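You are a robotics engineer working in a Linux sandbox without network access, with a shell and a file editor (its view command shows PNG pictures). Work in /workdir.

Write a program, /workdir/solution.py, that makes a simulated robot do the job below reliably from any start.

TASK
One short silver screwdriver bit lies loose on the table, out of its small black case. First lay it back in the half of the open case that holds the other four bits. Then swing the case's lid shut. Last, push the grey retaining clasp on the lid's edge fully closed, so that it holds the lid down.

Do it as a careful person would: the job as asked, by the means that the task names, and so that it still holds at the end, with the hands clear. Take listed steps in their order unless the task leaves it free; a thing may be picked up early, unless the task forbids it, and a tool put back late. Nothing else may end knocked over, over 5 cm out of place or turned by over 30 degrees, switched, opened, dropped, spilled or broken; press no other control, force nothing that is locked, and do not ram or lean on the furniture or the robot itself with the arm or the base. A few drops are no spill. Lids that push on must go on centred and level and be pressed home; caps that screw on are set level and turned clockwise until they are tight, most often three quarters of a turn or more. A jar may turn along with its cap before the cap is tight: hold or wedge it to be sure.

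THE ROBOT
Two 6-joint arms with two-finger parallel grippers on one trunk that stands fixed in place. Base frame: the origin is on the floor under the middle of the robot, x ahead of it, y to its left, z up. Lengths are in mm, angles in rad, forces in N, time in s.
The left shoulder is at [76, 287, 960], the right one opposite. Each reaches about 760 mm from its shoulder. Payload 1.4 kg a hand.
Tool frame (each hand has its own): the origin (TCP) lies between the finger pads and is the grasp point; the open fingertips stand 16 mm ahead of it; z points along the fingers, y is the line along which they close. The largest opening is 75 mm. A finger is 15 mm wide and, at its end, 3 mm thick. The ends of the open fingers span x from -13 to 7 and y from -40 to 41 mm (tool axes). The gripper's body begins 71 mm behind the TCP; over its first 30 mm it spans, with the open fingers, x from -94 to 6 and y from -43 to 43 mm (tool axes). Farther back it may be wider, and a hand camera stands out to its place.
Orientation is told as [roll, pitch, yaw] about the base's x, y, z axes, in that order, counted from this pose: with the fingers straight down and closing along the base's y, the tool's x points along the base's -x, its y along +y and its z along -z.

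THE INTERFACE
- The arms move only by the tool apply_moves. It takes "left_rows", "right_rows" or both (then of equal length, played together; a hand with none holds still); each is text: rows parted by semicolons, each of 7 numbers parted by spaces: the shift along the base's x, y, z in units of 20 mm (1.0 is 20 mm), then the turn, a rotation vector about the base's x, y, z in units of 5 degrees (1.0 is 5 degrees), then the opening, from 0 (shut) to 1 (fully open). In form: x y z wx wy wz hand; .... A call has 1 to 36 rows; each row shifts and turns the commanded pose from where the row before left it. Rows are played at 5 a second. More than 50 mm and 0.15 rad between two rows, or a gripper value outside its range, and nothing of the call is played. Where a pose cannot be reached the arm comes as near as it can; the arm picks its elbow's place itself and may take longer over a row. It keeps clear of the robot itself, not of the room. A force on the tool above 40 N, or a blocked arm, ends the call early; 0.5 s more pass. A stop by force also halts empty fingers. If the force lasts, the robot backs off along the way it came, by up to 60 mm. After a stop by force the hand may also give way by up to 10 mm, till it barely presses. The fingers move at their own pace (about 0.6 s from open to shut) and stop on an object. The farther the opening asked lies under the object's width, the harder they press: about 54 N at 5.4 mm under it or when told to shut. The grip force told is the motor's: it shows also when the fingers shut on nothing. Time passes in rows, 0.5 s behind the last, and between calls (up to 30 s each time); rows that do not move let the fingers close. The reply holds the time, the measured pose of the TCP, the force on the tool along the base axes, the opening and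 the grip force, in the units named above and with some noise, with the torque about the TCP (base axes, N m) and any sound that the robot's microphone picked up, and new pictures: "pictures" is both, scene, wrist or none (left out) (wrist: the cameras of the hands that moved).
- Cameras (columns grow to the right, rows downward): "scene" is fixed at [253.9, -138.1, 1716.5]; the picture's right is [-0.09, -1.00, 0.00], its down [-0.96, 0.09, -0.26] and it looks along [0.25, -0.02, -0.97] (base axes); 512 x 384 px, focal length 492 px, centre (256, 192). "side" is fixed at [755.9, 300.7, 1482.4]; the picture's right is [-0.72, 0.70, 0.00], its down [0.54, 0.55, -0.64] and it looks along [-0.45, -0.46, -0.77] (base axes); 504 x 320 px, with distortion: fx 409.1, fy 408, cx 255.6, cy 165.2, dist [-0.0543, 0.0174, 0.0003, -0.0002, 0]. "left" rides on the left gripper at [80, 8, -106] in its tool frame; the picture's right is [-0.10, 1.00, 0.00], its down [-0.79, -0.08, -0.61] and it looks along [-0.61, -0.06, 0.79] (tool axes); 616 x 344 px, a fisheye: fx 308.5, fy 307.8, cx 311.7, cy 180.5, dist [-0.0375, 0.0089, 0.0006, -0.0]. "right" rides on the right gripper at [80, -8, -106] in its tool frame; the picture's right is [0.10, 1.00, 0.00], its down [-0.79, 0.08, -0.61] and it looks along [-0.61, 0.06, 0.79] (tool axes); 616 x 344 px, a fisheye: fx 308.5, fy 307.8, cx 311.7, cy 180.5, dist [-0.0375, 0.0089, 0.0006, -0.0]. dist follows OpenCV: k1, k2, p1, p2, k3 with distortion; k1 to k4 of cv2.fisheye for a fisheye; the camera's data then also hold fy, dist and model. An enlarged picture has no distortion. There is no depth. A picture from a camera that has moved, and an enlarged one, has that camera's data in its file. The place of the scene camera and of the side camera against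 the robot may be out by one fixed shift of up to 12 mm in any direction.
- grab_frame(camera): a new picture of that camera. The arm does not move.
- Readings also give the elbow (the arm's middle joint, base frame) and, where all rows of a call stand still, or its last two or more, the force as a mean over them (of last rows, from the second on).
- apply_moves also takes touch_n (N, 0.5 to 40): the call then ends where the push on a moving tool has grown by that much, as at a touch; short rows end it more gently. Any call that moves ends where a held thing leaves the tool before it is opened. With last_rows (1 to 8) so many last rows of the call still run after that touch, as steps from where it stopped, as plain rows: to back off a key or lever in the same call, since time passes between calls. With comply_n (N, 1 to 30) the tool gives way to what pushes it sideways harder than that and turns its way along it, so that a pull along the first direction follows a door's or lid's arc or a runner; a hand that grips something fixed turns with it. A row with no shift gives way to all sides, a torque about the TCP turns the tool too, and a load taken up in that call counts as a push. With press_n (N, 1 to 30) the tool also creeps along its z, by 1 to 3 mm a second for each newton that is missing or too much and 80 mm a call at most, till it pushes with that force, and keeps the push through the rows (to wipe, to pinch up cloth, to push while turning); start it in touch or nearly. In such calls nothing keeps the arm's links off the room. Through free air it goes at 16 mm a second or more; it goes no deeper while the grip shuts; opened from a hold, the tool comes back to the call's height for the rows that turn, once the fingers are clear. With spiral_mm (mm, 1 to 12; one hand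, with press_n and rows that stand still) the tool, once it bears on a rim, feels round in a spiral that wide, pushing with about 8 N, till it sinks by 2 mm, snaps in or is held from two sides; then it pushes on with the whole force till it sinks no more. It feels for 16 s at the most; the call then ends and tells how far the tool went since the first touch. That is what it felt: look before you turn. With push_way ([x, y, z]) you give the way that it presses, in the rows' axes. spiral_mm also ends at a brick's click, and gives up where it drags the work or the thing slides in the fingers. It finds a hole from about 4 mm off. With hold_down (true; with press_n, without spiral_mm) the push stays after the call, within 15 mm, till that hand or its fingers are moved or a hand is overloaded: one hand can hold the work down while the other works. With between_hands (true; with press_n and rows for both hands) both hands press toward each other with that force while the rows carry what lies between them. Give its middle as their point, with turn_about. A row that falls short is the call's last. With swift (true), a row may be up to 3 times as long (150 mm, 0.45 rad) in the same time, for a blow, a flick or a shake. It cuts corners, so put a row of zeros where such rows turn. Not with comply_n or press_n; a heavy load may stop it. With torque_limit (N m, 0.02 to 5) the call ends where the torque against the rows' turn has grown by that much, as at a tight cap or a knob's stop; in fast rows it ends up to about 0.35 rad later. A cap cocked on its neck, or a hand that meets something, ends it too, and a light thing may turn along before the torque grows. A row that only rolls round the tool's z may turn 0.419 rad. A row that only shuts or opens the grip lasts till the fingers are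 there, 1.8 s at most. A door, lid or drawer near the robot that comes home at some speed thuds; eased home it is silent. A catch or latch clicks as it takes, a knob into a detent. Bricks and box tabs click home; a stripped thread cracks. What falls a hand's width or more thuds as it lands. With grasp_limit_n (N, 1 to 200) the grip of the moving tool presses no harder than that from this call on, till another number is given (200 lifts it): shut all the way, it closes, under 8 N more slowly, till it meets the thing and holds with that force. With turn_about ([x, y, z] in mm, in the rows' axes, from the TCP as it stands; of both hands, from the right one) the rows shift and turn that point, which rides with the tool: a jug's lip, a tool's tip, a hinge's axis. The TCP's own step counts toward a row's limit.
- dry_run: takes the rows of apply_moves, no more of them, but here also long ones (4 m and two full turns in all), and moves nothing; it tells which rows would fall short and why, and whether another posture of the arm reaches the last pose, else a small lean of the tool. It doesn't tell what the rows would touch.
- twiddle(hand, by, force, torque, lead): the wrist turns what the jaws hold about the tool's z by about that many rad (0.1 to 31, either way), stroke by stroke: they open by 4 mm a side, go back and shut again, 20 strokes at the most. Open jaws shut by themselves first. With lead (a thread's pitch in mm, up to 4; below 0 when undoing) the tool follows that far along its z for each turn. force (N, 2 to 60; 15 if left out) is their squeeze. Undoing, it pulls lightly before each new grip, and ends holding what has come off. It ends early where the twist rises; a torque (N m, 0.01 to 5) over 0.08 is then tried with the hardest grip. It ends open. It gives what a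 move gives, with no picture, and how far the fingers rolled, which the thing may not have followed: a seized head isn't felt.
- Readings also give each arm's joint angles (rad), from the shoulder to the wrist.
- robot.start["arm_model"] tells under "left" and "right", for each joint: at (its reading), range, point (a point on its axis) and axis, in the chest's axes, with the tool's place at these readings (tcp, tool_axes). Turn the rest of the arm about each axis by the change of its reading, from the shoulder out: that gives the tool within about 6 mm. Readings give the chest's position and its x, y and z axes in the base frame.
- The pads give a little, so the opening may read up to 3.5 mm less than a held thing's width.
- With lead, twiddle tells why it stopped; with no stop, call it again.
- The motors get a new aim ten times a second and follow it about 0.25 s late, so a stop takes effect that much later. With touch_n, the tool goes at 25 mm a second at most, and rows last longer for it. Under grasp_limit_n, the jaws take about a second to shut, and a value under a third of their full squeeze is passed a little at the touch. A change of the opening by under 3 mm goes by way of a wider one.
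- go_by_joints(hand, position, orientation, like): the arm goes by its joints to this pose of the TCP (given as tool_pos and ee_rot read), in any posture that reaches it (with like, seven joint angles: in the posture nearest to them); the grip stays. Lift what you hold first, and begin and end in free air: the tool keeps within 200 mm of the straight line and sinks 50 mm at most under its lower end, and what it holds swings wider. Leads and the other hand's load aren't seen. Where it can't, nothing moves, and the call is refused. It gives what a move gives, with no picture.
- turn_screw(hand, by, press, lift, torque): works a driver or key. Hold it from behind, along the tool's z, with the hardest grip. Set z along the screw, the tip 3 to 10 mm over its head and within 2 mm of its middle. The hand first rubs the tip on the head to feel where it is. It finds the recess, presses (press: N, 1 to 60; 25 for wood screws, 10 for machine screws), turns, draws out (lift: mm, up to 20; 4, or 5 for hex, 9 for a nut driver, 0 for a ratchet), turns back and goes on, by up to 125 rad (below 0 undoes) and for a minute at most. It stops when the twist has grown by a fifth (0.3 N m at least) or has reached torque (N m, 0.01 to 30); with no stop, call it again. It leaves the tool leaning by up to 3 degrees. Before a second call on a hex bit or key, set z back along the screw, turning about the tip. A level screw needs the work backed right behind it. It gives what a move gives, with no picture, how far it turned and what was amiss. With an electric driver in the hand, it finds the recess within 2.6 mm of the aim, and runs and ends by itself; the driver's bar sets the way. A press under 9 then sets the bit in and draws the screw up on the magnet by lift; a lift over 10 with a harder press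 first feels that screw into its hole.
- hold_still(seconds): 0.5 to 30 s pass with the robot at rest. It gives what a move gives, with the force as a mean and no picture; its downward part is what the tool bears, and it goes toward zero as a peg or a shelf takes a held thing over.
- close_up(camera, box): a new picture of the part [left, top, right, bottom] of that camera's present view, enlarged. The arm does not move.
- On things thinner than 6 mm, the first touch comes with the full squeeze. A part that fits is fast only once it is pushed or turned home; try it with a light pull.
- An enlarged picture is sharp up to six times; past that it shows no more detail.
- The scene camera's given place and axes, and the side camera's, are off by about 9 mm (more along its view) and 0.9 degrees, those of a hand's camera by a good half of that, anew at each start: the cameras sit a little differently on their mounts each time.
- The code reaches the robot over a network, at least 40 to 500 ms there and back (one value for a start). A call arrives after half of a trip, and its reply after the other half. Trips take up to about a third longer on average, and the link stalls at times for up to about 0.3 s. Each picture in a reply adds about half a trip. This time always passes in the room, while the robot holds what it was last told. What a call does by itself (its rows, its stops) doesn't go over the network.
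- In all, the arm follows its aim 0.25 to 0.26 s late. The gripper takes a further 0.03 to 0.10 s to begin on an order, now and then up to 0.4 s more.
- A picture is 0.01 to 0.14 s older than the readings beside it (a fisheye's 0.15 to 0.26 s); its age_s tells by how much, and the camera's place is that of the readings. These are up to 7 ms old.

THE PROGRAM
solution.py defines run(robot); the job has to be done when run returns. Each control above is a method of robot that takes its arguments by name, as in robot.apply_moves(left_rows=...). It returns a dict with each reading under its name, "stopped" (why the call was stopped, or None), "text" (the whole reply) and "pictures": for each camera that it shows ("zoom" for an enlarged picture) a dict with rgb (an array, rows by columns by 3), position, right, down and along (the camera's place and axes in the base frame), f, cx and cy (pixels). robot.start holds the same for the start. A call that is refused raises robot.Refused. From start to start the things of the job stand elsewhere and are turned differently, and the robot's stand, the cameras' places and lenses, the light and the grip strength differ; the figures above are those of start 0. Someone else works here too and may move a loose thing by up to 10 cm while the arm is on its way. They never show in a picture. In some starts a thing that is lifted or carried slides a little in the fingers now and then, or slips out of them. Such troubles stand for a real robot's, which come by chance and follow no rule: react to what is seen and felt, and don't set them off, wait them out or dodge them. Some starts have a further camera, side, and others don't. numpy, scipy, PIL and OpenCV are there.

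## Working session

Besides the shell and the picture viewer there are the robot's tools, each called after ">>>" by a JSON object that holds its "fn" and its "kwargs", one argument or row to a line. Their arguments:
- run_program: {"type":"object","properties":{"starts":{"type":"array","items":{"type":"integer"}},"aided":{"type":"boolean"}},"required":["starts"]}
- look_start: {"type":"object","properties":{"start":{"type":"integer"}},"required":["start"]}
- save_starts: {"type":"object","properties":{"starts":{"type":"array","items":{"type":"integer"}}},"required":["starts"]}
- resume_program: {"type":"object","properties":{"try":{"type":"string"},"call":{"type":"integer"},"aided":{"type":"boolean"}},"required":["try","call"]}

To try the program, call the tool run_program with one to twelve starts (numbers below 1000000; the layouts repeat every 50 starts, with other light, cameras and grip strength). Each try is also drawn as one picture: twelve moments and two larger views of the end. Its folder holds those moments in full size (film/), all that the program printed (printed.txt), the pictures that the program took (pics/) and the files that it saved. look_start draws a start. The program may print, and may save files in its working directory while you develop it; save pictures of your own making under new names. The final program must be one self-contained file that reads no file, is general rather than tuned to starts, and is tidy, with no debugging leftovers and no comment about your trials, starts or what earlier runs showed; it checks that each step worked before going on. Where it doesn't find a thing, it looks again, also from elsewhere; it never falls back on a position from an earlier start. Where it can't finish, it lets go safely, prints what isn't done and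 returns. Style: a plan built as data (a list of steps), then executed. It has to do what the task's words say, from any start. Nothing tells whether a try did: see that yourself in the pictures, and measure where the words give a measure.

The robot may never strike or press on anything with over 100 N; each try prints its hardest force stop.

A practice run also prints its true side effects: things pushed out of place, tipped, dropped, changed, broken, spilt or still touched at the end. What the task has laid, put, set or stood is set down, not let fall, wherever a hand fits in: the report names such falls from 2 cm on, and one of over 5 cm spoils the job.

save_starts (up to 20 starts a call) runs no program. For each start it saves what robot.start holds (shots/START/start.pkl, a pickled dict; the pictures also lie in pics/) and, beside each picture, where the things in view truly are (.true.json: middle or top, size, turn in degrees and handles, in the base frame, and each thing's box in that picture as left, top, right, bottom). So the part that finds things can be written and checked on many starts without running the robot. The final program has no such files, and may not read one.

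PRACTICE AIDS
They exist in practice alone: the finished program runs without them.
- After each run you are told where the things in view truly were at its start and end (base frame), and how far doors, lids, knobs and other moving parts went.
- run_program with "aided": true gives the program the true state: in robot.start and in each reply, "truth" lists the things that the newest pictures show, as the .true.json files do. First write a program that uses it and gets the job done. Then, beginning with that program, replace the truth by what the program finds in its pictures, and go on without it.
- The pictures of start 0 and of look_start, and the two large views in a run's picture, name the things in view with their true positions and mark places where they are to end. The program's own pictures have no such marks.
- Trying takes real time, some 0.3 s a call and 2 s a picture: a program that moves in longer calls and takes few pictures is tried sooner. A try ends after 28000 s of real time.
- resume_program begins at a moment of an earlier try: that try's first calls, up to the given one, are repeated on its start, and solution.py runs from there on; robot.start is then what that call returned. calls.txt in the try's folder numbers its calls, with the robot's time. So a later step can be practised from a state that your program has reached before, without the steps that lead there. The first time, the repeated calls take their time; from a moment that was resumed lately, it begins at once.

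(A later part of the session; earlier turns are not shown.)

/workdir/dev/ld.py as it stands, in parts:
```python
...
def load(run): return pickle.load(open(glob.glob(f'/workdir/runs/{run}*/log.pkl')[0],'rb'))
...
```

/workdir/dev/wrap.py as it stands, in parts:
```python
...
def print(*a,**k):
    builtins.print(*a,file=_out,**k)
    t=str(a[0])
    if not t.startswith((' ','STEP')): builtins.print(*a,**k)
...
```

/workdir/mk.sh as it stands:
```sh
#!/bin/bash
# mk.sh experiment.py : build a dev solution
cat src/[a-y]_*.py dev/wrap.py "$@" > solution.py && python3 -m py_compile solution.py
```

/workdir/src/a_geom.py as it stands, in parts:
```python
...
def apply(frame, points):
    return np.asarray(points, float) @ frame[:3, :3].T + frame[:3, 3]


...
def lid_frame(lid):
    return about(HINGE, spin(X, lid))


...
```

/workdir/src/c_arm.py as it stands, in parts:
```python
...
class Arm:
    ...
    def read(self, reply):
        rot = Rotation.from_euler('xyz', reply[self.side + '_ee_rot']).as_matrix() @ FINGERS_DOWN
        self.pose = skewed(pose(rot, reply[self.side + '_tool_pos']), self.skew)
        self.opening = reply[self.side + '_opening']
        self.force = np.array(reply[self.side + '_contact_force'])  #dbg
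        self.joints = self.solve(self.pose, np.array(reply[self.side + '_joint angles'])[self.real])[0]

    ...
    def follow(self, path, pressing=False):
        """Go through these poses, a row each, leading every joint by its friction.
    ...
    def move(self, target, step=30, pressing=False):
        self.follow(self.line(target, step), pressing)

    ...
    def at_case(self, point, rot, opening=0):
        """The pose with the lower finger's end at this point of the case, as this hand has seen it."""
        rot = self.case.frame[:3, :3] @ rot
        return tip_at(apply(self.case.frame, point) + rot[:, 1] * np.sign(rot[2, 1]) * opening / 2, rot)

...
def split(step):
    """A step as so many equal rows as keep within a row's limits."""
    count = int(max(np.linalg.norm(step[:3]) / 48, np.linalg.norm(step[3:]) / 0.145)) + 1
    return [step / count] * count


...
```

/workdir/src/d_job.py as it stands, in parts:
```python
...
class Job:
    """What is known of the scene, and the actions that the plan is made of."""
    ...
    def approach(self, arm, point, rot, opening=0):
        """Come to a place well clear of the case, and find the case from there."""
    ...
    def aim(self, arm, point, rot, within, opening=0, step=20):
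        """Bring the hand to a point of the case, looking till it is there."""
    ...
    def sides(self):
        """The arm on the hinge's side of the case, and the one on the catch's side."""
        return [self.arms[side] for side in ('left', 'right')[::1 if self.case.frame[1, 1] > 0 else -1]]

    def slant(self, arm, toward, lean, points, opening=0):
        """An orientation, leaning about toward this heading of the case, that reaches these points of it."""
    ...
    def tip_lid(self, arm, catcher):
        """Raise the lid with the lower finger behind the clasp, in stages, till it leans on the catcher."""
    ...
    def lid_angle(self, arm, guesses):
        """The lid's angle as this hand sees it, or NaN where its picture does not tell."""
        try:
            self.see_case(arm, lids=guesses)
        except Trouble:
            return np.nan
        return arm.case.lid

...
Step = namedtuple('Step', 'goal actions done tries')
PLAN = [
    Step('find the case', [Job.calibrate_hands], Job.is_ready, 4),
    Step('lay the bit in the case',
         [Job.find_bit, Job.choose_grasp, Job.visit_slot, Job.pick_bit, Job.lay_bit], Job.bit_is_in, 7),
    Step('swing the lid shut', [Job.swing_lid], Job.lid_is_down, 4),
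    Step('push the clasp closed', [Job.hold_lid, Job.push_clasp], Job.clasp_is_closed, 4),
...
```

>>> {"fn": "run_program", "kwargs": {
  "starts": [140,141,142,143,144,145,146,147,148,149,150,151]
}}

```text
start 140: the program ran to its end; ended at 167 s after 104 calls; force stops 0; side effects: none; picture: runs/025_start140/film.png
truly, at the start (base frame, mm): narrow slotted bit middle [472.0, -75.0, 803.0], turned 115.0 degrees; bit case top [550.0, 0.0, 803.0], turned -90.0 degrees; bit case lid middle [550.0, 69.0, 805.0], turned to -0.0 degrees (shut 180.0, open 0.0); bit case clasp middle [550.0, 114.0, 815.0], turned to -0.0 degrees (shut 90.0, open 0.0); small cross-head bit middle [535.0, 0.0, 807.0], turned -90.0 degrees; wide slotted bit middle [550.0, 0.0, 807.0], turned -90.0 degrees; bit case middle [550.0, -2.0, 809.0], turned -90.0 degrees; large cross-head bit middle [565.0, 0.0, 807.0], turned -90.0 degrees; hex bit middle [580.0, 0.0, 807.0], turned -90.0 degrees
truly, at the end (base frame, mm): narrow slotted bit middle [519.0, 2.0, 807.0], turned 90.0 degrees; bit case top [550.0, 2.0, 803.0], turned -90.0 degrees; bit case lid middle [550.0, 2.0, 831.0], turned to 180.0 degrees (shut 180.0, open 0.0); bit case clasp middle [550.0, -32.0, 810.0], turned to 90.0 degrees (shut 90.0, open 0.0); sanding block middle [680.0, 460.0, 815.0], turned -10.0 degrees; ash test board middle [740.0, 320.0, 821.0], turned 0.0 degrees; guitar tone knob middle [720.0, -283.0, 853.0], turned to 150.0 degrees (shut 0.0, open 300.0); guitar volume knob middle [748.0, -299.0, 853.0], turned to 0.0 degrees (shut 0.0, open 300.0); small cross-head bit middle [535.0, 2.0, 807.0], turned -90.0 degrees; wide slotted bit middle [550.0, 2.0, 807.0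], turned -90.0 degrees; bit case middle [550.0, 0.0, 809.0], turned -90.0 degrees; large cross-head bit middle [565.0, 2.0, 807.0], turned -90.0 degrees; hex bit middle [580.0, 2.0, 807.0], turned -90.0 degrees; pickup selector switch middle [777.0, -313.0, 858.0], turned to -28.0 degrees (shut -28.0, open 28.0); yellow felt pad middle [770.0, 540.0, 823.0], turned -90.0 degrees
truly, parts that move: bit case lid turns from 180 (shut) to 0 (open) degrees: -0 at the start, -0 to 180 on the way, 180 at the end; bit case clasp turns from 90 (shut) to 0 (open) degrees: -0 at the start, -0 to 90.3 on the way, 90 at the end; guitar tone knob turns from 0 (shut) to 300 (open) degrees: 150 at the start, 150 to 150 on the way, 150 at the end; guitar volume knob turns from 0 (shut) to 300 (open) degrees: 0 at the start, 0 to 0 on the way, 0 at the end; pickup selector switch turns from -28 (shut) to 28 (open) degrees: -28 at the start, -28 to -28 on the way, -28 at the end; neck pickup slides from -3 (shut) to 2 (open) mm: -0 at the start, -0 to -0 on the way, -0 at the end
Done: the bit is in the case, the lid is shut and the clasp is closed.

start 141: the program ran to its end; ended at 173 s after 108 calls; force stops 0; side effects: none; picture: runs/025_start141/film.png
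truly, at the start (base frame, mm): narrow slotted bit middle [527.0, -146.0, 803.0], turned 154.0 degrees; bit case top [500.0, 0.0, 803.0], turned -90.0 degrees; bit case lid middle [500.0, 69.0, 805.0], turned to -0.0 degrees (shut 180.0, open 0.0); bit case clasp middle [500.0, 114.0, 815.0], turned to -0.0 degrees (shut 90.0, open 0.0); small cross-head bit middle [485.0, 0.0, 807.0], turned -90.0 degrees; wide slotted bit middle [500.0, 0.0, 807.0], turned -90.0 degrees; bit case middle [500.0, -2.0, 809.0], turned -90.0 degrees; large cross-head bit middle [515.0, 0.0, 807.0], turned -90.0 degrees; hex bit middle [530.0, 0.0, 807.0], turned -90.0 degrees; guitar tone knob middle [670.0, -283.0, 853.0], turned to 150.0 degrees (shut 0.0, open 300.0)
truly, at the end (base frame, mm): narrow slotted bit middle [472.0, 0.0, 807.0], turned -88.0 degrees; bit case top [500.0, 3.0, 803.0], turned -89.0 degrees; bit case lid middle [500.0, 3.0, 831.0], turned to 180.0 degrees (shut 180.0, open 0.0); bit case clasp middle [501.0, -32.0, 810.0], turned to 90.0 degrees (shut 90.0, open 0.0); sanding block middle [630.0, 460.0, 815.0], turned -10.0 degrees; ash test board middle [690.0, 320.0, 821.0], turned 0.0 degrees; guitar tone knob middle [670.0, -283.0, 853.0], turned to 150.0 degrees (shut 0.0, open 300.0); guitar volume knob middle [698.0, -299.0, 853.0], turned to 0.0 degrees (shut 0.0, open 300.0); pickup selector switch middle [728.0, -313.0, 858.0], turned to -28.0 degrees (shut -28.0, open 28.0); yellow felt pad middle [720.0, 540.0, 823.0], turned -90.0 degrees; small cross-head bit middle [485.0, 2.0, 807.0], turned -89.0 degrees; wide slotted bit middle [500.0, 3.0, 807.0], turned -89.0 degrees; bit case middle [500.0, 1.0, 809.0], turned -89.0 degrees; large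 cross-head bit middle [515.0, 3.0, 807.0], turned -89.0 degrees; hex bit middle [530.0, 3.0, 807.0], turned -89.0 degrees; large screwdriver middle [820.0, -518.0, 817.0], turned 24.0 degrees
truly, parts that move: bit case lid turns from 180 (shut) to 0 (open) degrees: -0 at the start, -0 to 180 on the way, 180 at the end; bit case clasp turns from 90 (shut) to 0 (open) degrees: -0 at the start, -0 to 90.1 on the way, 90 at the end; guitar tone knob turns from 0 (shut) to 300 (open) degrees: 150 at the start, 150 to 150 on the way, 150 at the end; guitar volume knob turns from 0 (shut) to 300 (open) degrees: 0 at the start, 0 to 0 on the way, 0 at the end; pickup selector switch turns from -28 (shut) to 28 (open) degrees: -28 at the start, -28 to -28 on the way, -28 at the end
lay the bit in the case: the hand does not see the bit where it should be
! 78 None ['heard: thud']
Done: the bit is in the case, the lid is shut and the clasp is closed.

start 142: the program ran to its end; ended at 163 s after 111 calls; force stops 0; side effects: none; picture: runs/025_start142/film.png
truly, at the start (base frame, mm): narrow slotted bit middle [485.0, -197.0, 803.0], turned -101.0 degrees; bit case top [550.0, 0.0, 803.0], turned -90.0 degrees; bit case lid middle [550.0, 69.0, 805.0], turned to -0.0 degrees (shut 180.0, open 0.0); bit case clasp middle [550.0, 114.0, 815.0], turned to -0.0 degrees (shut 90.0, open 0.0); small cross-head bit middle [535.0, 0.0, 807.0], turned -90.0 degrees; wide slotted bit middle [550.0, 0.0, 807.0], turned -90.0 degrees; bit case middle [550.0, -2.0, 809.0], turned -90.0 degrees; large cross-head bit middle [565.0, 0.0, 807.0], turned -90.0 degrees; hex bit middle [580.0, 0.0, 807.0], turned -90.0 degrees
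truly, at the end (base frame, mm): narrow slotted bit middle [518.0, 1.0, 807.0], turned -88.0 degrees; bit case top [550.0, 2.0, 803.0], turned -89.0 degrees; bit case lid middle [550.0, 2.0, 831.0], turned to 180.0 degrees (shut 180.0, open 0.0); bit case clasp middle [551.0, -33.0, 810.0], turned to 90.0 degrees (shut 90.0, open 0.0); sanding block middle [680.0, 460.0, 815.0], turned -10.0 degrees; ash test board middle [740.0, 320.0, 821.0], turned 0.0 degrees; guitar tone knob middle [720.0, -283.0, 853.0], turned to 150.0 degrees (shut 0.0, open 300.0); guitar volume knob middle [748.0, -299.0, 853.0], turned to 0.0 degrees (shut 0.0, open 300.0); small cross-head bit middle [535.0, 2.0, 807.0], turned -89.0 degrees; wide slotted bit middle [550.0, 2.0, 807.0], turned -89.0 degrees; bit case middle [550.0, 0.0, 809.0], turned -89.0 degrees; large cross-head bit middle [565.0, 2.0, 807.0], turned -89.0 degrees; pickup selector switch middle [777.0, -313.0, 858.0], turned to -28.0 degrees (shut -28.0, open 28.0); hex bit middle [580.0, 2.0, 807.0], turned -89.0 degrees; yellow felt pad middle [770.0, 540.0, 823.0], turned -90.0 degrees
truly, parts that move: bit case lid turns from 180 (shut) to 0 (open) degrees: -0 at the start, -0 to 180 on the way, 180 at the end; bit case clasp turns from 90 (shut) to 0 (open) degrees: -0 at the start, -0 to 90.1 on the way, 90 at the end; guitar tone knob turns from 0 (shut) to 300 (open) degrees: 150 at the start, 150 to 150 on the way, 150 at the end; guitar volume knob turns from 0 (shut) to 300 (open) degrees: 0 at the start, 0 to 0 on the way, 0 at the end; pickup selector switch turns from -28 (shut) to 28 (open) degrees: -28 at the start, -28 to -28 on the way, -28 at the end
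! 74 None ['heard: thud']
Done: the bit is in the case, the lid is shut and the clasp is closed.

start 143: the program ran to its end; ended at 168 s after 99 calls; force stops 0; side effects: none; picture: runs/025_start143/film.png
truly, at the start (base frame, mm): narrow slotted bit middle [405.0, -20.0, 803.0], turned -30.0 degrees; bit case top [500.0, 0.0, 803.0], turned -90.0 degrees; bit case lid middle [500.0, 69.0, 805.0], turned to -0.0 degrees (shut 180.0, open 0.0); bit case clasp middle [500.0, 114.0, 815.0], turned to -0.0 degrees (shut 90.0, open 0.0); small cross-head bit middle [485.0, 0.0, 807.0], turned -90.0 degrees; wide slotted bit middle [500.0, 0.0, 807.0], turned -90.0 degrees; bit case middle [500.0, -2.0, 809.0], turned -90.0 degrees; large cross-head bit middle [515.0, 0.0, 807.0], turned -90.0 degrees; hex bit middle [530.0, 0.0, 807.0], turned -90.0 degrees; ash test board middle [690.0, 320.0, 821.0], turned 0.0 degrees; sanding block middle [630.0, 460.0, 815.0], turned -10.0 degrees
truly, at the end (base frame, mm): narrow slotted bit middle [469.0, 1.0, 807.0], turned 91.0 degrees; bit case top [499.0, 1.0, 803.0], turned -89.0 degrees; bit case lid middle [499.0, 1.0, 831.0], turned to 180.0 degrees (shut 180.0, open 0.0); bit case clasp middle [499.0, -33.0, 810.0], turned to 90.0 degrees (shut 90.0, open 0.0); sanding block middle [630.0, 460.0, 815.0], turned -10.0 degrees; ash test board middle [690.0, 320.0, 821.0], turned 0.0 degrees; guitar tone knob middle [670.0, -283.0, 853.0], turned to 150.0 degrees (shut 0.0, open 300.0); guitar volume knob middle [698.0, -299.0, 853.0], turned to 0.0 degrees (shut 0.0, open 300.0); pickup selector switch middle [728.0, -313.0, 858.0], turned to -28.0 degrees (shut -28.0, open 28.0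); yellow felt pad middle [720.0, 540.0, 823.0], turned -90.0 degrees; small cross-head bit middle [484.0, 1.0, 807.0], turned -89.0 degrees; wide slotted bit middle [499.0, 2.0, 807.0], turned -89.0 degrees; bit case middle [499.0, 0.0, 809.0], turned -89.0 degrees; large cross-head bit middle [514.0, 2.0, 807.0], turned -89.0 degrees; hex bit middle [529.0, 2.0, 807.0], turned -89.0 degrees; large screwdriver middle [820.0, -518.0, 817.0], turned 24.0 degrees
truly, parts that move: bit case lid turns from 180 (shut) to 0 (open) degrees: -0 at the start, -0 to 180 on the way, 180 at the end; bit case clasp turns from 90 (shut) to 0 (open) degrees: -0 at the start, -0 to 90.1 on the way, 90 at the end; guitar tone knob turns from 0 (shut) to 300 (open) degrees: 150 at the start, 150 to 150 on the way, 150 at the end; guitar volume knob turns from 0 (shut) to 300 (open) degrees: 0 at the start, 0 to 0 on the way, 0 at the end; pickup selector switch turns from -28 (shut) to 28 (open) degrees: -28 at the start, -28 to -28 on the way, -28 at the end
! 68 None ['heard: thud']
Done: the bit is in the case, the lid is shut and the clasp is closed.

start 144: the program ran to its end; ended at 187 s after 93 calls; force stops 0; side effects: none; picture: runs/025_start144/film.png
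truly, at the start (base frame, mm): narrow slotted bit middle [419.0, -116.0, 803.0], turned -59.0 degrees; bit case top [500.0, -50.0, 803.0], turned -90.0 degrees; bit case lid middle [500.0, 19.0, 805.0], turned to -0.0 degrees (shut 180.0, open 0.0); bit case clasp middle [500.0, 64.0, 815.0], turned to -0.0 degrees (shut 90.0, open 0.0); small cross-head bit middle [485.0, -50.0, 807.0], turned -90.0 degrees; wide slotted bit middle [500.0, -50.0, 807.0], turned -90.0 degrees; bit case middle [500.0, -52.0, 809.0], turned -90.0 degrees; large cross-head bit middle [515.0, -50.0, 807.0], turned -90.0 degrees; hex bit middle [530.0, -50.0, 807.0], turned -90.0 degrees; ash test board middle [690.0, 270.0, 821.0], turned 0.0 degrees; guitar tone knob middle [670.0, -333.0, 853.0], turned to 150.0 degrees (shut 0.0, open 300.0)
truly, at the end (base frame, mm): narrow slotted bit middle [469.0, -58.0, 807.0], turned -88.0 degrees; bit case top [501.0, -56.0, 803.0], turned -88.0 degrees; bit case lid middle [501.0, -56.0, 831.0], turned to 180.0 degrees (shut 180.0, open 0.0); bit case clasp middle [502.0, -91.0, 810.0], turned to 90.0 degrees (shut 90.0, open 0.0); sanding block middle [630.0, 410.0, 815.0], turned -10.0 degrees; guitar tone knob middle [670.0, -333.0, 853.0], turned to 150.0 degrees (shut 0.0, open 300.0); guitar volume knob middle [698.0, -349.0, 853.0], turned to 0.0 degrees (shut 0.0, open 300.0); ash test board middle [690.0, 270.0, 821.0], turned 0.0 degrees; pickup selector switch middle [727.0, -363.0, 858.0], turned to -28.0 degrees (shut -28.0, open 28.0); yellow felt pad middle [720.0, 490.0, 823.0], turned -90.0 degrees; small cross-head bit middle [485.0, -57.0, 807.0], turned -88.0 degrees; bit case middle [501.0, -58.0, 809.0], turned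 -88.0 degrees; wide slotted bit middle [501.0, -56.0, 807.0], turned -88.0 degrees; large cross-head bit middle [516.0, -56.0, 807.0], turned -88.0 degrees; hex bit middle [531.0, -55.0, 807.0], turned -88.0 degrees; white felt pad middle [800.0, 400.0, 823.0], turned -90.0 degrees
truly, parts that move: bit case lid turns from 180 (shut) to 0 (open) degrees: -0 at the start, -0 to 180 on the way, 180 at the end; bit case clasp turns from 90 (shut) to 0 (open) degrees: -0 at the start, -0 to 90 on the way, 90 at the end; guitar tone knob turns from 0 (shut) to 300 (open) degrees: 150 at the start, 150 to 150 on the way, 150 at the end; guitar volume knob turns from 0 (shut) to 300 (open) degrees: 0 at the start, 0 to 0 on the way, 0 at the end; pickup selector switch turns from -28 (shut) to 28 (open) degrees: -28 at the start, -28 to -28 on the way, -28 at the end
! 64 None ['heard: thud']
Done: the bit is in the case, the lid is shut and the clasp is closed.

start 145: the program ran to its end; ended at 192 s after 102 calls; force stops 0; side effects: none; picture: runs/025_start145/film.png
truly, at the start (base frame, mm): narrow slotted bit middle [388.0, -133.0, 803.0], turned 85.0 degrees; bit case top [500.0, 0.0, 803.0], turned -90.0 degrees; bit case lid middle [500.0, 69.0, 805.0], turned to -0.0 degrees (shut 180.0, open 0.0); bit case clasp middle [500.0, 114.0, 815.0], turned to -0.0 degrees (shut 90.0, open 0.0); small cross-head bit middle [485.0, 0.0, 807.0], turned -90.0 degrees; wide slotted bit middle [500.0, 0.0, 807.0], turned -90.0 degrees; bit case middle [500.0, -2.0, 809.0], turned -90.0 degrees; large cross-head bit middle [515.0, 0.0, 807.0], turned -90.0 degrees; hex bit middle [530.0, 0.0, 807.0], turned -90.0 degrees
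truly, at the end (base frame, mm): narrow slotted bit middle [472.0, -1.0, 807.0], turned 91.0 degrees; bit case top [501.0, 2.0, 803.0], turned -89.0 degrees; bit case lid middle [501.0, 2.0, 831.0], turned to 180.0 degrees (shut 180.0, open 0.0); bit case clasp middle [502.0, -33.0, 810.0], turned to 90.0 degrees (shut 90.0, open 0.0); sanding block middle [630.0, 460.0, 815.0], turned -10.0 degrees; ash test board middle [690.0, 320.0, 821.0], turned 0.0 degrees; guitar tone knob middle [670.0, -283.0, 853.0], turned to 150.0 degrees (shut 0.0, open 300.0); guitar volume knob middle [698.0, -299.0, 853.0], turned to 0.0 degrees (shut 0.0, open 300.0); pickup selector switch middle [728.0, -313.0, 858.0], turned to -28.0 degrees (shut -28.0, open 28.0); small cross-head bit middle [486.0, 2.0, 807.0], turned -89.0 degrees; yellow felt pad middle [720.0, 540.0, 823.0], turned -90.0 degrees; wide slotted bit middle [501.0, 2.0, 807.0], turned -89.0 degrees; bit case middle [501.0, 0.0, 809.0], turned -89.0 degrees; large cross-head bit middle [516.0, 2.0, 807.0], turned -89.0 degrees; hex bit middle [531.0, 3.0, 807.0], turned -89.0 degrees; large screwdriver middle [820.0, -518.0, 817.0], turned 24.0 degrees
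truly, parts that move: bit case lid turns from 180 (shut) to 0 (open) degrees: -0 at the start, -0 to 180 on the way, 180 at the end; bit case clasp turns from 90 (shut) to 0 (open) degrees: -0 at the start, -0 to 90.2 on the way, 90 at the end; guitar tone knob turns from 0 (shut) to 300 (open) degrees: 150 at the start, 150 to 150 on the way, 150 at the end; guitar volume knob turns from 0 (shut) to 300 (open) degrees: 0 at the start, 0 to 0 on the way, 0 at the end; pickup selector switch turns from -28 (shut) to 28 (open) degrees: -28 at the start, -28 to -28 on the way, -28 at the end
! 69 None ['heard: thud']
Done: the bit is in the case, the lid is shut and the clasp is closed.

start 146: the program ran to its end; ended at 159 s after 116 calls; force stops 0; side effects: none; picture: runs/025_start146/film.png
truly, at the start (base frame, mm): narrow slotted bit middle [400.0, -31.0, 803.0], turned 116.0 degrees; bit case top [500.0, 50.0, 803.0], turned -90.0 degrees; bit case lid middle [500.0, 119.0, 805.0], turned to -0.0 degrees (shut 180.0, open 0.0); bit case clasp middle [500.0, 164.0, 815.0], turned to -0.0 degrees (shut 90.0, open 0.0); small cross-head bit middle [485.0, 50.0, 807.0], turned -90.0 degrees; wide slotted bit middle [500.0, 50.0, 807.0], turned -90.0 degrees; bit case middle [500.0, 48.0, 809.0], turned -90.0 degrees; large cross-head bit middle [515.0, 50.0, 807.0], turned -90.0 degrees; hex bit middle [530.0, 50.0, 807.0], turned -90.0 degrees; guitar tone knob middle [670.0, -233.0, 853.0], turned to 150.0 degrees (shut 0.0, open 300.0)
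truly, at the end (base frame, mm): narrow slotted bit middle [471.0, 51.0, 807.0], turned 91.0 degrees; bit case top [500.0, 52.0, 803.0], turned -89.0 degrees; bit case lid middle [500.0, 52.0, 831.0], turned to 180.0 degrees (shut 180.0, open 0.0); bit case clasp middle [500.0, 17.0, 810.0], turned to 90.0 degrees (shut 90.0, open 0.0); sanding block middle [630.0, 510.0, 815.0], turned -10.0 degrees; ash test board middle [690.0, 370.0, 821.0], turned 0.0 degrees; small cross-head bit middle [484.0, 52.0, 807.0], turned -89.0 degrees; wide slotted bit middle [500.0, 52.0, 807.0], turned -89.0 degrees; bit case middle [500.0, 50.0, 809.0], turned -89.0 degrees; large cross-head bit middle [515.0, 52.0, 807.0], turned -89.0 degrees; guitar tone knob middle [670.0, -233.0, 853.0], turned to 150.0 degrees (shut 0.0, open 300.0); hex bit middle [530.0, 52.0, 807.0], turned -89.0 degrees; guitar volume knob middle [698.0, -249.0, 853.0], turned to 0.0 degrees (shut 0.0, open 300.0); pickup selector switch middle [727.0, -263.0, 858.0], turned to -28.0 degrees (shut -28.0, open 28.0); yellow felt pad middle [720.0, 590.0, 823.0], turned -90.0 degrees; large screwdriver middle [820.0, -468.0, 817.0], turned 24.0 degrees
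truly, parts that move: bit case lid turns from 180 (shut) to 0 (open) degrees: -0 at the start, -0 to 180 on the way, 180 at the end; bit case clasp turns from 90 (shut) to 0 (open) degrees: -0 at the start, -0 to 90.1 on the way, 90 at the end; guitar tone knob turns from 0 (shut) to 300 (open) degrees: 150 at the start, 150 to 150 on the way, 150 at the end; guitar volume knob turns from 0 (shut) to 300 (open) degrees: 0 at the start, 0 to 0 on the way, 0 at the end; pickup selector switch turns from -28 (shut) to 28 (open) degrees: -28 at the start, -28 to -28 on the way, -28 at the end
! 75 None ['heard: thud']
Done: the bit is in the case, the lid is shut and the clasp is closed.

start 147: the program ran to its end; ended at 203 s after 106 calls; force stops 0; side effects: none; picture: runs/025_start147/film.png
truly, at the start (base frame, mm): narrow slotted bit middle [396.0, -174.0, 803.0], turned -34.0 degrees; bit case top [500.0, -50.0, 803.0], turned -90.0 degrees; bit case lid middle [500.0, 19.0, 805.0], turned to -0.0 degrees (shut 180.0, open 0.0); bit case clasp middle [500.0, 64.0, 815.0], turned to -0.0 degrees (shut 90.0, open 0.0); small cross-head bit middle [485.0, -50.0, 807.0], turned -90.0 degrees; wide slotted bit middle [500.0, -50.0, 807.0], turned -90.0 degrees; bit case middle [500.0, -52.0, 809.0], turned -90.0 degrees; large cross-head bit middle [515.0, -50.0, 807.0], turned -90.0 degrees; hex bit middle [530.0, -50.0, 807.0], turned -90.0 degrees; ash test board middle [690.0, 270.0, 821.0], turned 0.0 degrees
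truly, at the end (base frame, mm): narrow slotted bit middle [468.0, -53.0, 807.0], turned 91.0 degrees; bit case top [500.0, -52.0, 803.0], turned -89.0 degrees; bit case lid middle [500.0, -52.0, 831.0], turned to 180.0 degrees (shut 180.0, open 0.0); bit case clasp middle [501.0, -86.0, 810.0], turned to 90.0 degrees (shut 90.0, open 0.0); sanding block middle [630.0, 410.0, 815.0], turned -10.0 degrees; guitar tone knob middle [670.0, -333.0, 853.0], turned to 150.0 degrees (shut 0.0, open 300.0); ash test board middle [690.0, 270.0, 821.0], turned 0.0 degrees; guitar volume knob middle [698.0, -349.0, 853.0], turned to 0.0 degrees (shut 0.0, open 300.0); pickup selector switch middle [728.0, -363.0, 858.0], turned to -28.0 degrees (shut -28.0, open 28.0); yellow felt pad middle [720.0, 490.0, 823.0], turned -90.0 degrees; small cross-head bit middle [485.0, -52.0, 807.0], turned -89.0 degrees; bit case middle [500.0, -53.0, 809.0], turned -89.0 degrees; wide slotted bit middle [500.0, -51.0, 807.0], turned -89.0 degrees; large cross-head bit middle [515.0, -51.0, 807.0], turned -89.0 degrees; hex bit middle [530.0, -51.0, 807.0], turned -89.0 degrees; white felt pad middle [800.0, 400.0, 823.0], turned -90.0 degrees
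truly, parts that move: bit case lid turns from 180 (shut) to 0 (open) degrees: -0 at the start, -0 to 180 on the way, 180 at the end; bit case clasp turns from 90 (shut) to 0 (open) degrees: -0 at the start, -0 to 90.2 on the way, 90 at the end; guitar tone knob turns from 0 (shut) to 300 (open) degrees: 150 at the start, 150 to 150 on the way, 150 at the end; guitar volume knob turns from 0 (shut) to 300 (open) degrees: 0 at the start, 0 to 0 on the way, 0 at the end; pickup selector switch turns from -28 (shut) to 28 (open) degrees: -28 at the start, -28 to -28 on the way, -28 at the end
lay the bit in the case: the hand does not see the bit where it should be
! 76 None ['heard: thud']
Done: the bit is in the case, the lid is shut and the clasp is closed.

start 148: the program ran to its end; ended at 196 s after 117 calls; force stops 0; side effects: none; picture: runs/025_start148/film.png
truly, at the start (base frame, mm): narrow slotted bit middle [470.0, -110.0, 803.0], turned -166.0 degrees; bit case top [500.0, 0.0, 803.0], turned -90.0 degrees; bit case lid middle [500.0, 69.0, 805.0], turned to -0.0 degrees (shut 180.0, open 0.0); bit case clasp middle [500.0, 114.0, 815.0], turned to -0.0 degrees (shut 90.0, open 0.0); small cross-head bit middle [485.0, 0.0, 807.0], turned -90.0 degrees; wide slotted bit middle [500.0, 0.0, 807.0], turned -90.0 degrees; bit case middle [500.0, -2.0, 809.0], turned -90.0 degrees; large cross-head bit middle [515.0, 0.0, 807.0], turned -90.0 degrees; hex bit middle [530.0, 0.0, 807.0], turned -90.0 degrees
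truly, at the end (base frame, mm): narrow slotted bit middle [469.0, 4.0, 807.0], turned -90.0 degrees; bit case top [499.0, 4.0, 803.0], turned -90.0 degrees; bit case lid middle [499.0, 4.0, 831.0], turned to 180.0 degrees (shut 180.0, open 0.0); bit case clasp middle [499.0, -31.0, 810.0], turned to 90.0 degrees (shut 90.0, open 0.0); sanding block middle [630.0, 460.0, 815.0], turned -10.0 degrees; ash test board middle [690.0, 320.0, 821.0], turned 0.0 degrees; guitar tone knob middle [670.0, -283.0, 853.0], turned to 150.0 degrees (shut 0.0, open 300.0); guitar volume knob middle [698.0, -299.0, 853.0], turned to 0.0 degrees (shut 0.0, open 300.0); pickup selector switch middle [727.0, -313.0, 858.0], turned to -28.0 degrees (shut -28.0, open 28.0); small cross-head bit middle [484.0, 4.0, 807.0], turned -90.0 degrees; wide slotted bit middle [499.0, 4.0, 807.0], turned -90.0 degrees; bit case middle [499.0, 2.0, 809.0], turned -90.0 degrees; large cross-head bit middle [514.0, 4.0, 807.0], turned -90.0 degrees; yellow felt pad middle [720.0, 540.0, 823.0], turned -90.0 degrees; hex bit middle [529.0, 4.0, 807.0], turned -90.0 degrees; large screwdriver middle [820.0, -518.0, 817.0], turned 24.0 degrees
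truly, parts that move: bit case lid turns from 180 (shut) to 0 (open) degrees: -0 at the start, -0 to 180 on the way, 180 at the end; bit case clasp turns from 90 (shut) to 0 (open) degrees: -0 at the start, -0 to 90.1 on the way, 90 at the end; guitar tone knob turns from 0 (shut) to 300 (open) degrees: 150 at the start, 150 to 150 on the way, 150 at the end; guitar volume knob turns from 0 (shut) to 300 (open) degrees: 0 at the start, 0 to 0 on the way, 0 at the end; pickup selector switch turns from -28 (shut) to 28 (open) degrees: -28 at the start, -28 to -28 on the way, -28 at the end
! 72 None ['heard: thud']
Done: the bit is in the case, the lid is shut and the clasp is closed.

start 149: the program ran to its end; ended at 182 s after 125 calls; force stops 0; side effects: none; picture: runs/025_start149/film.png
truly, at the start (base frame, mm): narrow slotted bit middle [569.0, -161.0, 803.0], turned -159.0 degrees; bit case top [550.0, 0.0, 803.0], turned -90.0 degrees; bit case lid middle [550.0, 69.0, 805.0], turned to -0.0 degrees (shut 180.0, open 0.0); bit case clasp middle [550.0, 114.0, 815.0], turned to -0.0 degrees (shut 90.0, open 0.0); small cross-head bit middle [535.0, 0.0, 807.0], turned -90.0 degrees; wide slotted bit middle [550.0, 0.0, 807.0], turned -90.0 degrees; bit case middle [550.0, -2.0, 809.0], turned -90.0 degrees; large cross-head bit middle [565.0, 0.0, 807.0], turned -90.0 degrees; hex bit middle [580.0, 0.0, 807.0], turned -90.0 degrees
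truly, at the end (base frame, mm): narrow slotted bit middle [523.0, 2.0, 807.0], turned -88.0 degrees; bit case top [550.0, 1.0, 803.0], turned -89.0 degrees; bit case lid middle [550.0, 1.0, 831.0], turned to 180.0 degrees (shut 180.0, open 0.0); bit case clasp middle [550.0, -33.0, 810.0], turned to 90.0 degrees (shut 90.0, open 0.0); sanding block middle [680.0, 460.0, 815.0], turned -10.0 degrees; ash test board middle [740.0, 320.0, 821.0], turned 0.0 degrees; guitar tone knob middle [720.0, -283.0, 853.0], turned to 150.0 degrees (shut 0.0, open 300.0); guitar volume knob middle [748.0, -299.0, 853.0], turned to 0.0 degrees (shut 0.0, open 300.0); small cross-head bit middle [535.0, 1.0, 807.0], turned -90.0 degrees; wide slotted bit middle [550.0, 1.0, 807.0], turned -90.0 degrees; bit case middle [550.0, 0.0, 809.0], turned -89.0 degrees; large cross-head bit middle [565.0, 2.0, 807.0], turned -89.0 degrees; pickup selector switch middle [777.0, -313.0, 858.0], turned to -28.0 degrees (shut -28.0, open 28.0); hex bit middle [580.0, 2.0, 807.0], turned -89.0 degrees; yellow felt pad middle [770.0, 540.0, 823.0], turned -90.0 degrees
truly, parts that move: bit case lid turns from 180 (shut) to 0 (open) degrees: -0 at the start, -0 to 180 on the way, 180 at the end; bit case clasp turns from 90 (shut) to 0 (open) degrees: -0 at the start, -0 to 90.1 on the way, 90 at the end; guitar tone knob turns from 0 (shut) to 300 (open) degrees: 150 at the start, 150 to 150 on the way, 150 at the end; guitar volume knob turns from 0 (shut) to 300 (open) degrees: 0 at the start, 0 to 0 on the way, 0 at the end; pickup selector switch turns from -28 (shut) to 28 (open) degrees: -28 at the start, -28 to -28 on the way, -28 at the end
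lay the bit in the case: the hand does not see the bit where it should be
! 79 None ['heard: thud']
Done: the bit is in the case, the lid is shut and the clasp is closed.

start 150: the program ran to its end; ended at 196 s after 125 calls; force stops 0; side effects: none; picture: runs/025_start150/film.png
truly, at the start (base frame, mm): narrow slotted bit middle [567.0, -169.0, 803.0], turned -10.0 degrees; bit case top [550.0, 0.0, 803.0], turned -90.0 degrees; bit case lid middle [550.0, 69.0, 805.0], turned to -0.0 degrees (shut 180.0, open 0.0); bit case clasp middle [550.0, 114.0, 815.0], turned to -0.0 degrees (shut 90.0, open 0.0); small cross-head bit middle [535.0, 0.0, 807.0], turned -90.0 degrees; wide slotted bit middle [550.0, 0.0, 807.0], turned -90.0 degrees; bit case middle [550.0, -2.0, 809.0], turned -90.0 degrees; large cross-head bit middle [565.0, 0.0, 807.0], turned -90.0 degrees; hex bit middle [580.0, 0.0, 807.0], turned -90.0 degrees
truly, at the end (base frame, mm): narrow slotted bit middle [519.0, 2.0, 807.0], turned 90.0 degrees; bit case top [550.0, 3.0, 803.0], turned -90.0 degrees; bit case lid middle [550.0, 3.0, 831.0], turned to 180.0 degrees (shut 180.0, open 0.0); bit case clasp middle [550.0, -32.0, 810.0], turned to 90.0 degrees (shut 90.0, open 0.0); sanding block middle [680.0, 460.0, 815.0], turned -10.0 degrees; ash test board middle [740.0, 320.0, 821.0], turned 0.0 degrees; guitar tone knob middle [720.0, -283.0, 853.0], turned to 150.0 degrees (shut 0.0, open 300.0); guitar volume knob middle [748.0, -299.0, 853.0], turned to 0.0 degrees (shut 0.0, open 300.0); small cross-head bit middle [535.0, 3.0, 807.0], turned -90.0 degrees; wide slotted bit middle [550.0, 3.0, 807.0], turned -90.0 degrees; bit case middle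 [550.0, 1.0, 809.0], turned -90.0 degrees; large cross-head bit middle [565.0, 3.0, 807.0], turned -90.0 degrees; hex bit middle [580.0, 3.0, 807.0], turned -90.0 degrees; yellow felt pad middle [770.0, 540.0, 823.0], turned -90.0 degrees
truly, parts that move: bit case lid turns from 180 (shut) to 0 (open) degrees: -0 at the start, -0 to 180 on the way, 180 at the end; bit case clasp turns from 90 (shut) to 0 (open) degrees: -0 at the start, -0 to 90.1 on the way, 90 at the end; guitar tone knob turns from 0 (shut) to 300 (open) degrees: 150 at the start, 150 to 150 on the way, 150 at the end; guitar volume knob turns from 0 (shut) to 300 (open) degrees: 0 at the start, 0 to 0 on the way, 0 at the end; neck pickup slides from -3 (shut) to 2 (open) mm: -0 at the start, -0 to -0 on the way, -0 at the end; pickup selector switch turns from -28 (shut) to 28 (open) degrees: -28 at the start, -28 to -28 on the way, -28 at the end
lay the bit in the case: the hand does not see the bit where it should be
! 89 None ['heard: thud']
Done: the bit is in the case, the lid is shut and the clasp is closed.

start 151: the program ran to its end; ended at 179 s after 102 calls; force stops 0; side effects: none; picture: runs/025_start151/film.png
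truly, at the start (base frame, mm): narrow slotted bit middle [497.0, -23.0, 803.0], turned -121.0 degrees; bit case top [500.0, 50.0, 803.0], turned -90.0 degrees; bit case lid middle [500.0, 119.0, 805.0], turned to -0.0 degrees (shut 180.0, open 0.0); bit case clasp middle [500.0, 164.0, 815.0], turned to -0.0 degrees (shut 90.0, open 0.0); small cross-head bit middle [485.0, 50.0, 807.0], turned -90.0 degrees; wide slotted bit middle [500.0, 50.0, 807.0], turned -90.0 degrees; bit case middle [500.0, 48.0, 809.0], turned -90.0 degrees; large cross-head bit middle [515.0, 50.0, 807.0], turned -90.0 degrees; hex bit middle [530.0, 50.0, 807.0], turned -90.0 degrees; ash test board middle [690.0, 370.0, 821.0], turned 0.0 degrees; guitar tone knob middle [670.0, -233.0, 853.0], turned to 150.0 degrees (shut 0.0, open 300.0)
truly, at the end (base frame, mm): narrow slotted bit middle [468.0, 52.0, 807.0], turned -90.0 degrees; bit case top [500.0, 51.0, 803.0], turned -90.0 degrees; bit case lid middle [500.0, 51.0, 831.0], turned to 180.0 degrees (shut 180.0, open 0.0); bit case clasp middle [500.0, 17.0, 810.0], turned to 90.0 degrees (shut 90.0, open 0.0); sanding block middle [630.0, 510.0, 815.0], turned -10.0 degrees; ash test board middle [690.0, 370.0, 821.0], turned 0.0 degrees; small cross-head bit middle [485.0, 51.0, 807.0], turned -90.0 degrees; wide slotted bit middle [500.0, 51.0, 807.0], turned -90.0 degrees; bit case middle [500.0, 50.0, 809.0], turned -90.0 degrees; large cross-head bit middle [515.0, 52.0, 807.0], turned -90.0 degrees; guitar tone knob middle [670.0, -233.0, 853.0], turned to 150.0 degrees (shut 0.0, open 300.0); hex bit middle [530.0, 52.0, 807.0], turned -90.0 degrees; guitar volume knob middle [698.0, -249.0, 853.0], turned to 0.0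 degrees (shut 0.0, open 300.0); pickup selector switch middle [727.0, -263.0, 858.0], turned to -28.0 degrees (shut -28.0, open 28.0); yellow felt pad middle [720.0, 590.0, 823.0], turned -90.0 degrees; large screwdriver middle [820.0, -468.0, 817.0], turned 24.0 degrees
truly, parts that move: bit case lid turns from 180 (shut) to 0 (open) degrees: -0 at the start, -0 to 180 on the way, 180 at the end; bit case clasp turns from 90 (shut) to 0 (open) degrees: -0 at the start, -0 to 90.2 on the way, 90 at the end; guitar tone knob turns from 0 (shut) to 300 (open) degrees: 150 at the start, 150 to 150 on the way, 150 at the end; guitar volume knob turns from 0 (shut) to 300 (open) degrees: 0 at the start, 0 to 0 on the way, 0 at the end; pickup selector switch turns from -28 (shut) to 28 (open) degrees: -28 at the start, -28 to -28 on the way, -28 at the end
Done: the bit is in the case, the lid is shut and the clasp is closed.
```

```bash
cd /workdir && cat > dev/t45.py <<'E'
exec(open('dev/ld.py').read())
for d in sorted(glob.glob('runs/'+sys.argv[1]+'*')):
    log=pickle.load(open(d+'/log.pkl','rb'))
    for n,(name,a,r) in enumerate(log):
        if name=='apply_moves' and 'right_rows' in a and len(a['right_rows'].split(';')) in (32,33):
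            rows=np.array([[float(v) for v in x.split()] for x in a['right_rows'].split(';')])
            if abs(rows[:,3:6].sum(0)).max()<2:
                print(d[-3:],n,['thud' in log[k][2]['text'] for k in (n-1,n,n+1)],'cmd',rows[:,:3].sum(0)*20,'first',rows[0,:3]*20,'moved',np.array(r['right_tool_pos'])-log[n-1][2]['right_tool_pos'], [x for x in r['text'].split('\n') if 'heard' in x])
E
python3 dev/t45.py 025
```

```text
140 71 [False, False, False] cmd [ -0.9  -3.2 -25.8] first [-0.9  0.5 -4.6] moved [ -1.1  -2.2 -26.7] []
141 78 [False, True, False] cmd [ -1.6  -3.5 -26.6] first [ 3.3  1.4 -1.7] moved [  0.   -2.6 -26.6] ['heard: thud']
142 74 [False, True, False] cmd [  0.7  -3.4 -25.5] first [ 0.9  0.6 -4. ] moved [  1.3  -1.5 -24.6] ['heard: thud']
143 68 [False, True, False] cmd [ -0.5  -4.5 -26.9] first [ 0.8  0.9 -4.3] moved [ -1.5  -2.8 -25.8] ['heard: thud']
144 64 [False, True, False] cmd [ -0.9  -3.6 -25.8] first [-1.1  0.9 -5.5] moved [ -1.4  -3.3 -28.6] ['heard: thud']
145 69 [False, True, False] cmd [ -0.9  -4.7 -28.8] first [ 1.7 -0.4 -4.3] moved [ -0.1  -3.8 -29.6] ['heard: thud']
146 75 [False, True, False] cmd [ -1.4  -3.9 -25.8] first [-1.6  0.6 -4.4] moved [ -1.2  -2.4 -26.7] ['heard: thud']
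147 76 [False, True, False] cmd [ -1.6  -4.4 -30.5] first [ 3.5  0.2 -5.8] moved [ -0.8  -2.5 -31. ] ['heard: thud']
148 72 [False, True, False] cmd [ -1.8  -3.8 -28.2] first [ 1.9  4.5 -2.9] moved [ -2.1  -1.8 -27.5] ['heard: thud']
149 79 [False, True, False] cmd [ -1.1  -4.1 -26.3] first [-1.4  0.9 -5.7] moved [ -1.7  -2.1 -26.4] ['heard: thud']
150 89 [False, True, False] cmd [ -1.9  -3.8 -27.6] first [ 2.6  1.1 -2.3] moved [ -1.9  -2.1 -27.9] ['heard: thud']
151 69 [False, False, False] cmd [ -1.1  -3.9 -27.9] first [ 0.9  0.6 -5.9] moved [ -0.8  -2.7 -28.8] []
```

View /workdir/runs/025_start144/film.png

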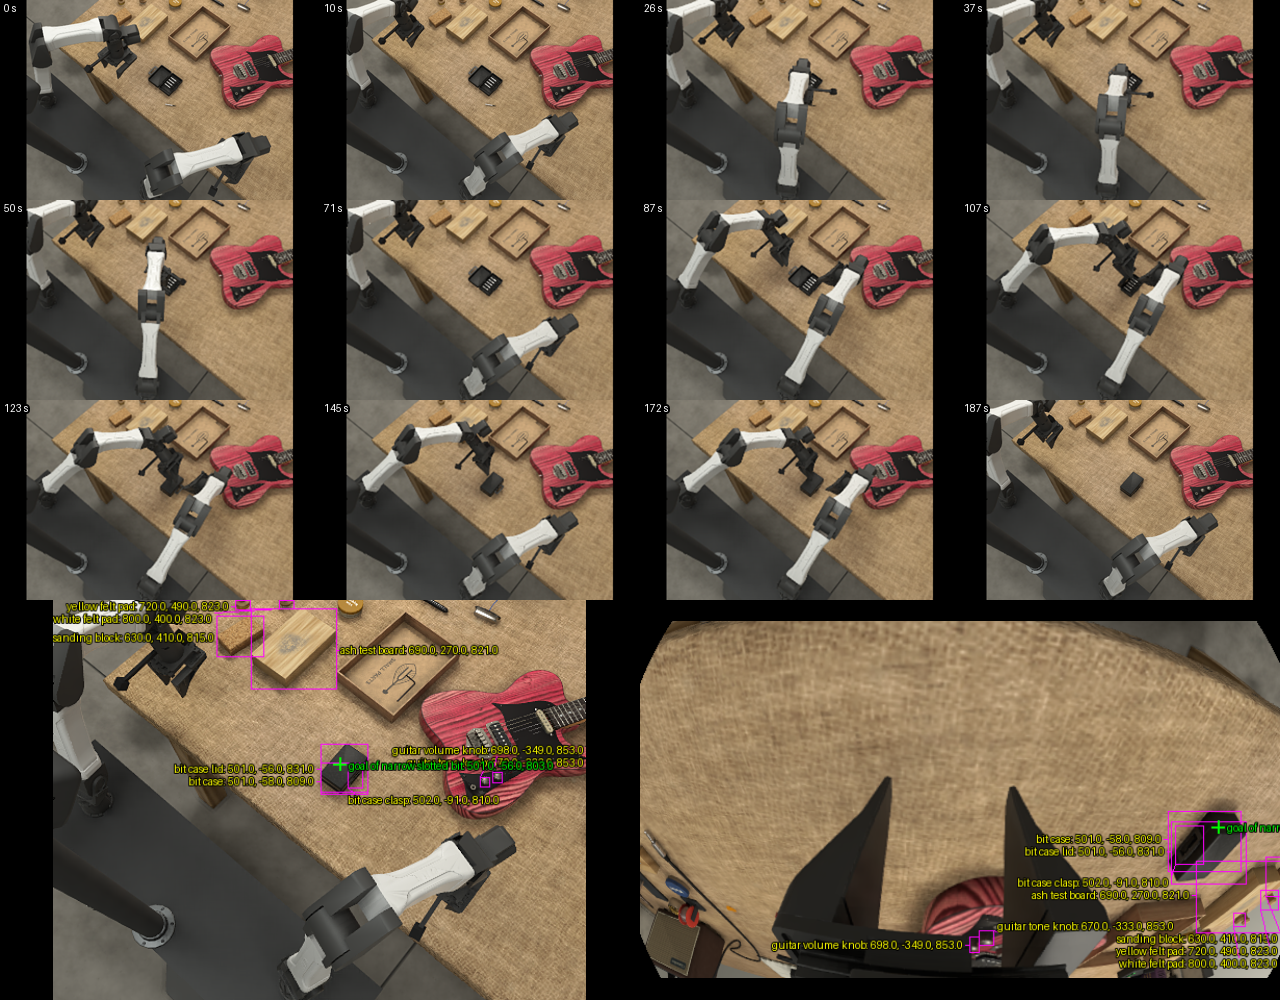

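```bash
cd /workdir && cat > dev/e24.py <<'E'
L=lambda a,b,n:list(np.linspace((20,*a),(20,*b),n))
V={'v32':L((-44,27),(-48,5),32),'v10':L((-44,27),(-48,5),10),'v18':L((-44,27),(-48,5),18),'v72':L((-44,27),(-48,5),72),
 'h8':L((-42,27),(-42,13),6)+L((-42,13),(-58,13),8),'h16':L((-42,27),(-42,13),6)+L((-42,13),(-58,13),16),'h30':L((-42,27),(-42,13),6)+L((-42,13),(-58,13),30)}
def swing(self):
    lifter, catcher = self.sides()
    lowering = [apply(lid_frame(angle), (20, 114, 17)) for angle in np.arange(140, 173, 3)]
    rot = self.slant(catcher, 90, 50, [lowering[0], (20,-48,5)])
    catcher.grip = 0
    self.approach(catcher, lowering[0] + (0, -20, 5), rot)
    self.aim(catcher, lowering[0], rot, 3)
    self.tip_lid(lifter, catcher)
    go=lambda P:catcher.follow([catcher.at_case(point, rot) for point in P])
    go(lowering)
    res={k:'' for k in V}
    for rep in range(3):
        for k,P in V.items():
            up=self.lid_angle(catcher,(170,))
            catcher.heard=''; go(P)
            res[k]+=('T' if 'thud' in catcher.heard else '-')+'%.0f '%up
            go(L((-50,8),(-43,9),4)+L((-43,9),(-44,30),8))
    for k in V: print('R',k,res[k])
    go(V['v32']); catcher.move(catcher.at_case((20, -70, 14), rot), 3)
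_p=print
def print(*a,**k):
    if str(a[0])!='!': _p(*a,**k)
PLAN[:]=[PLAN[0],Step('lid',[swing],Job.lid_is_down,1)]
E
./mk.sh dev/e24.py
```

```text
(no output)
```

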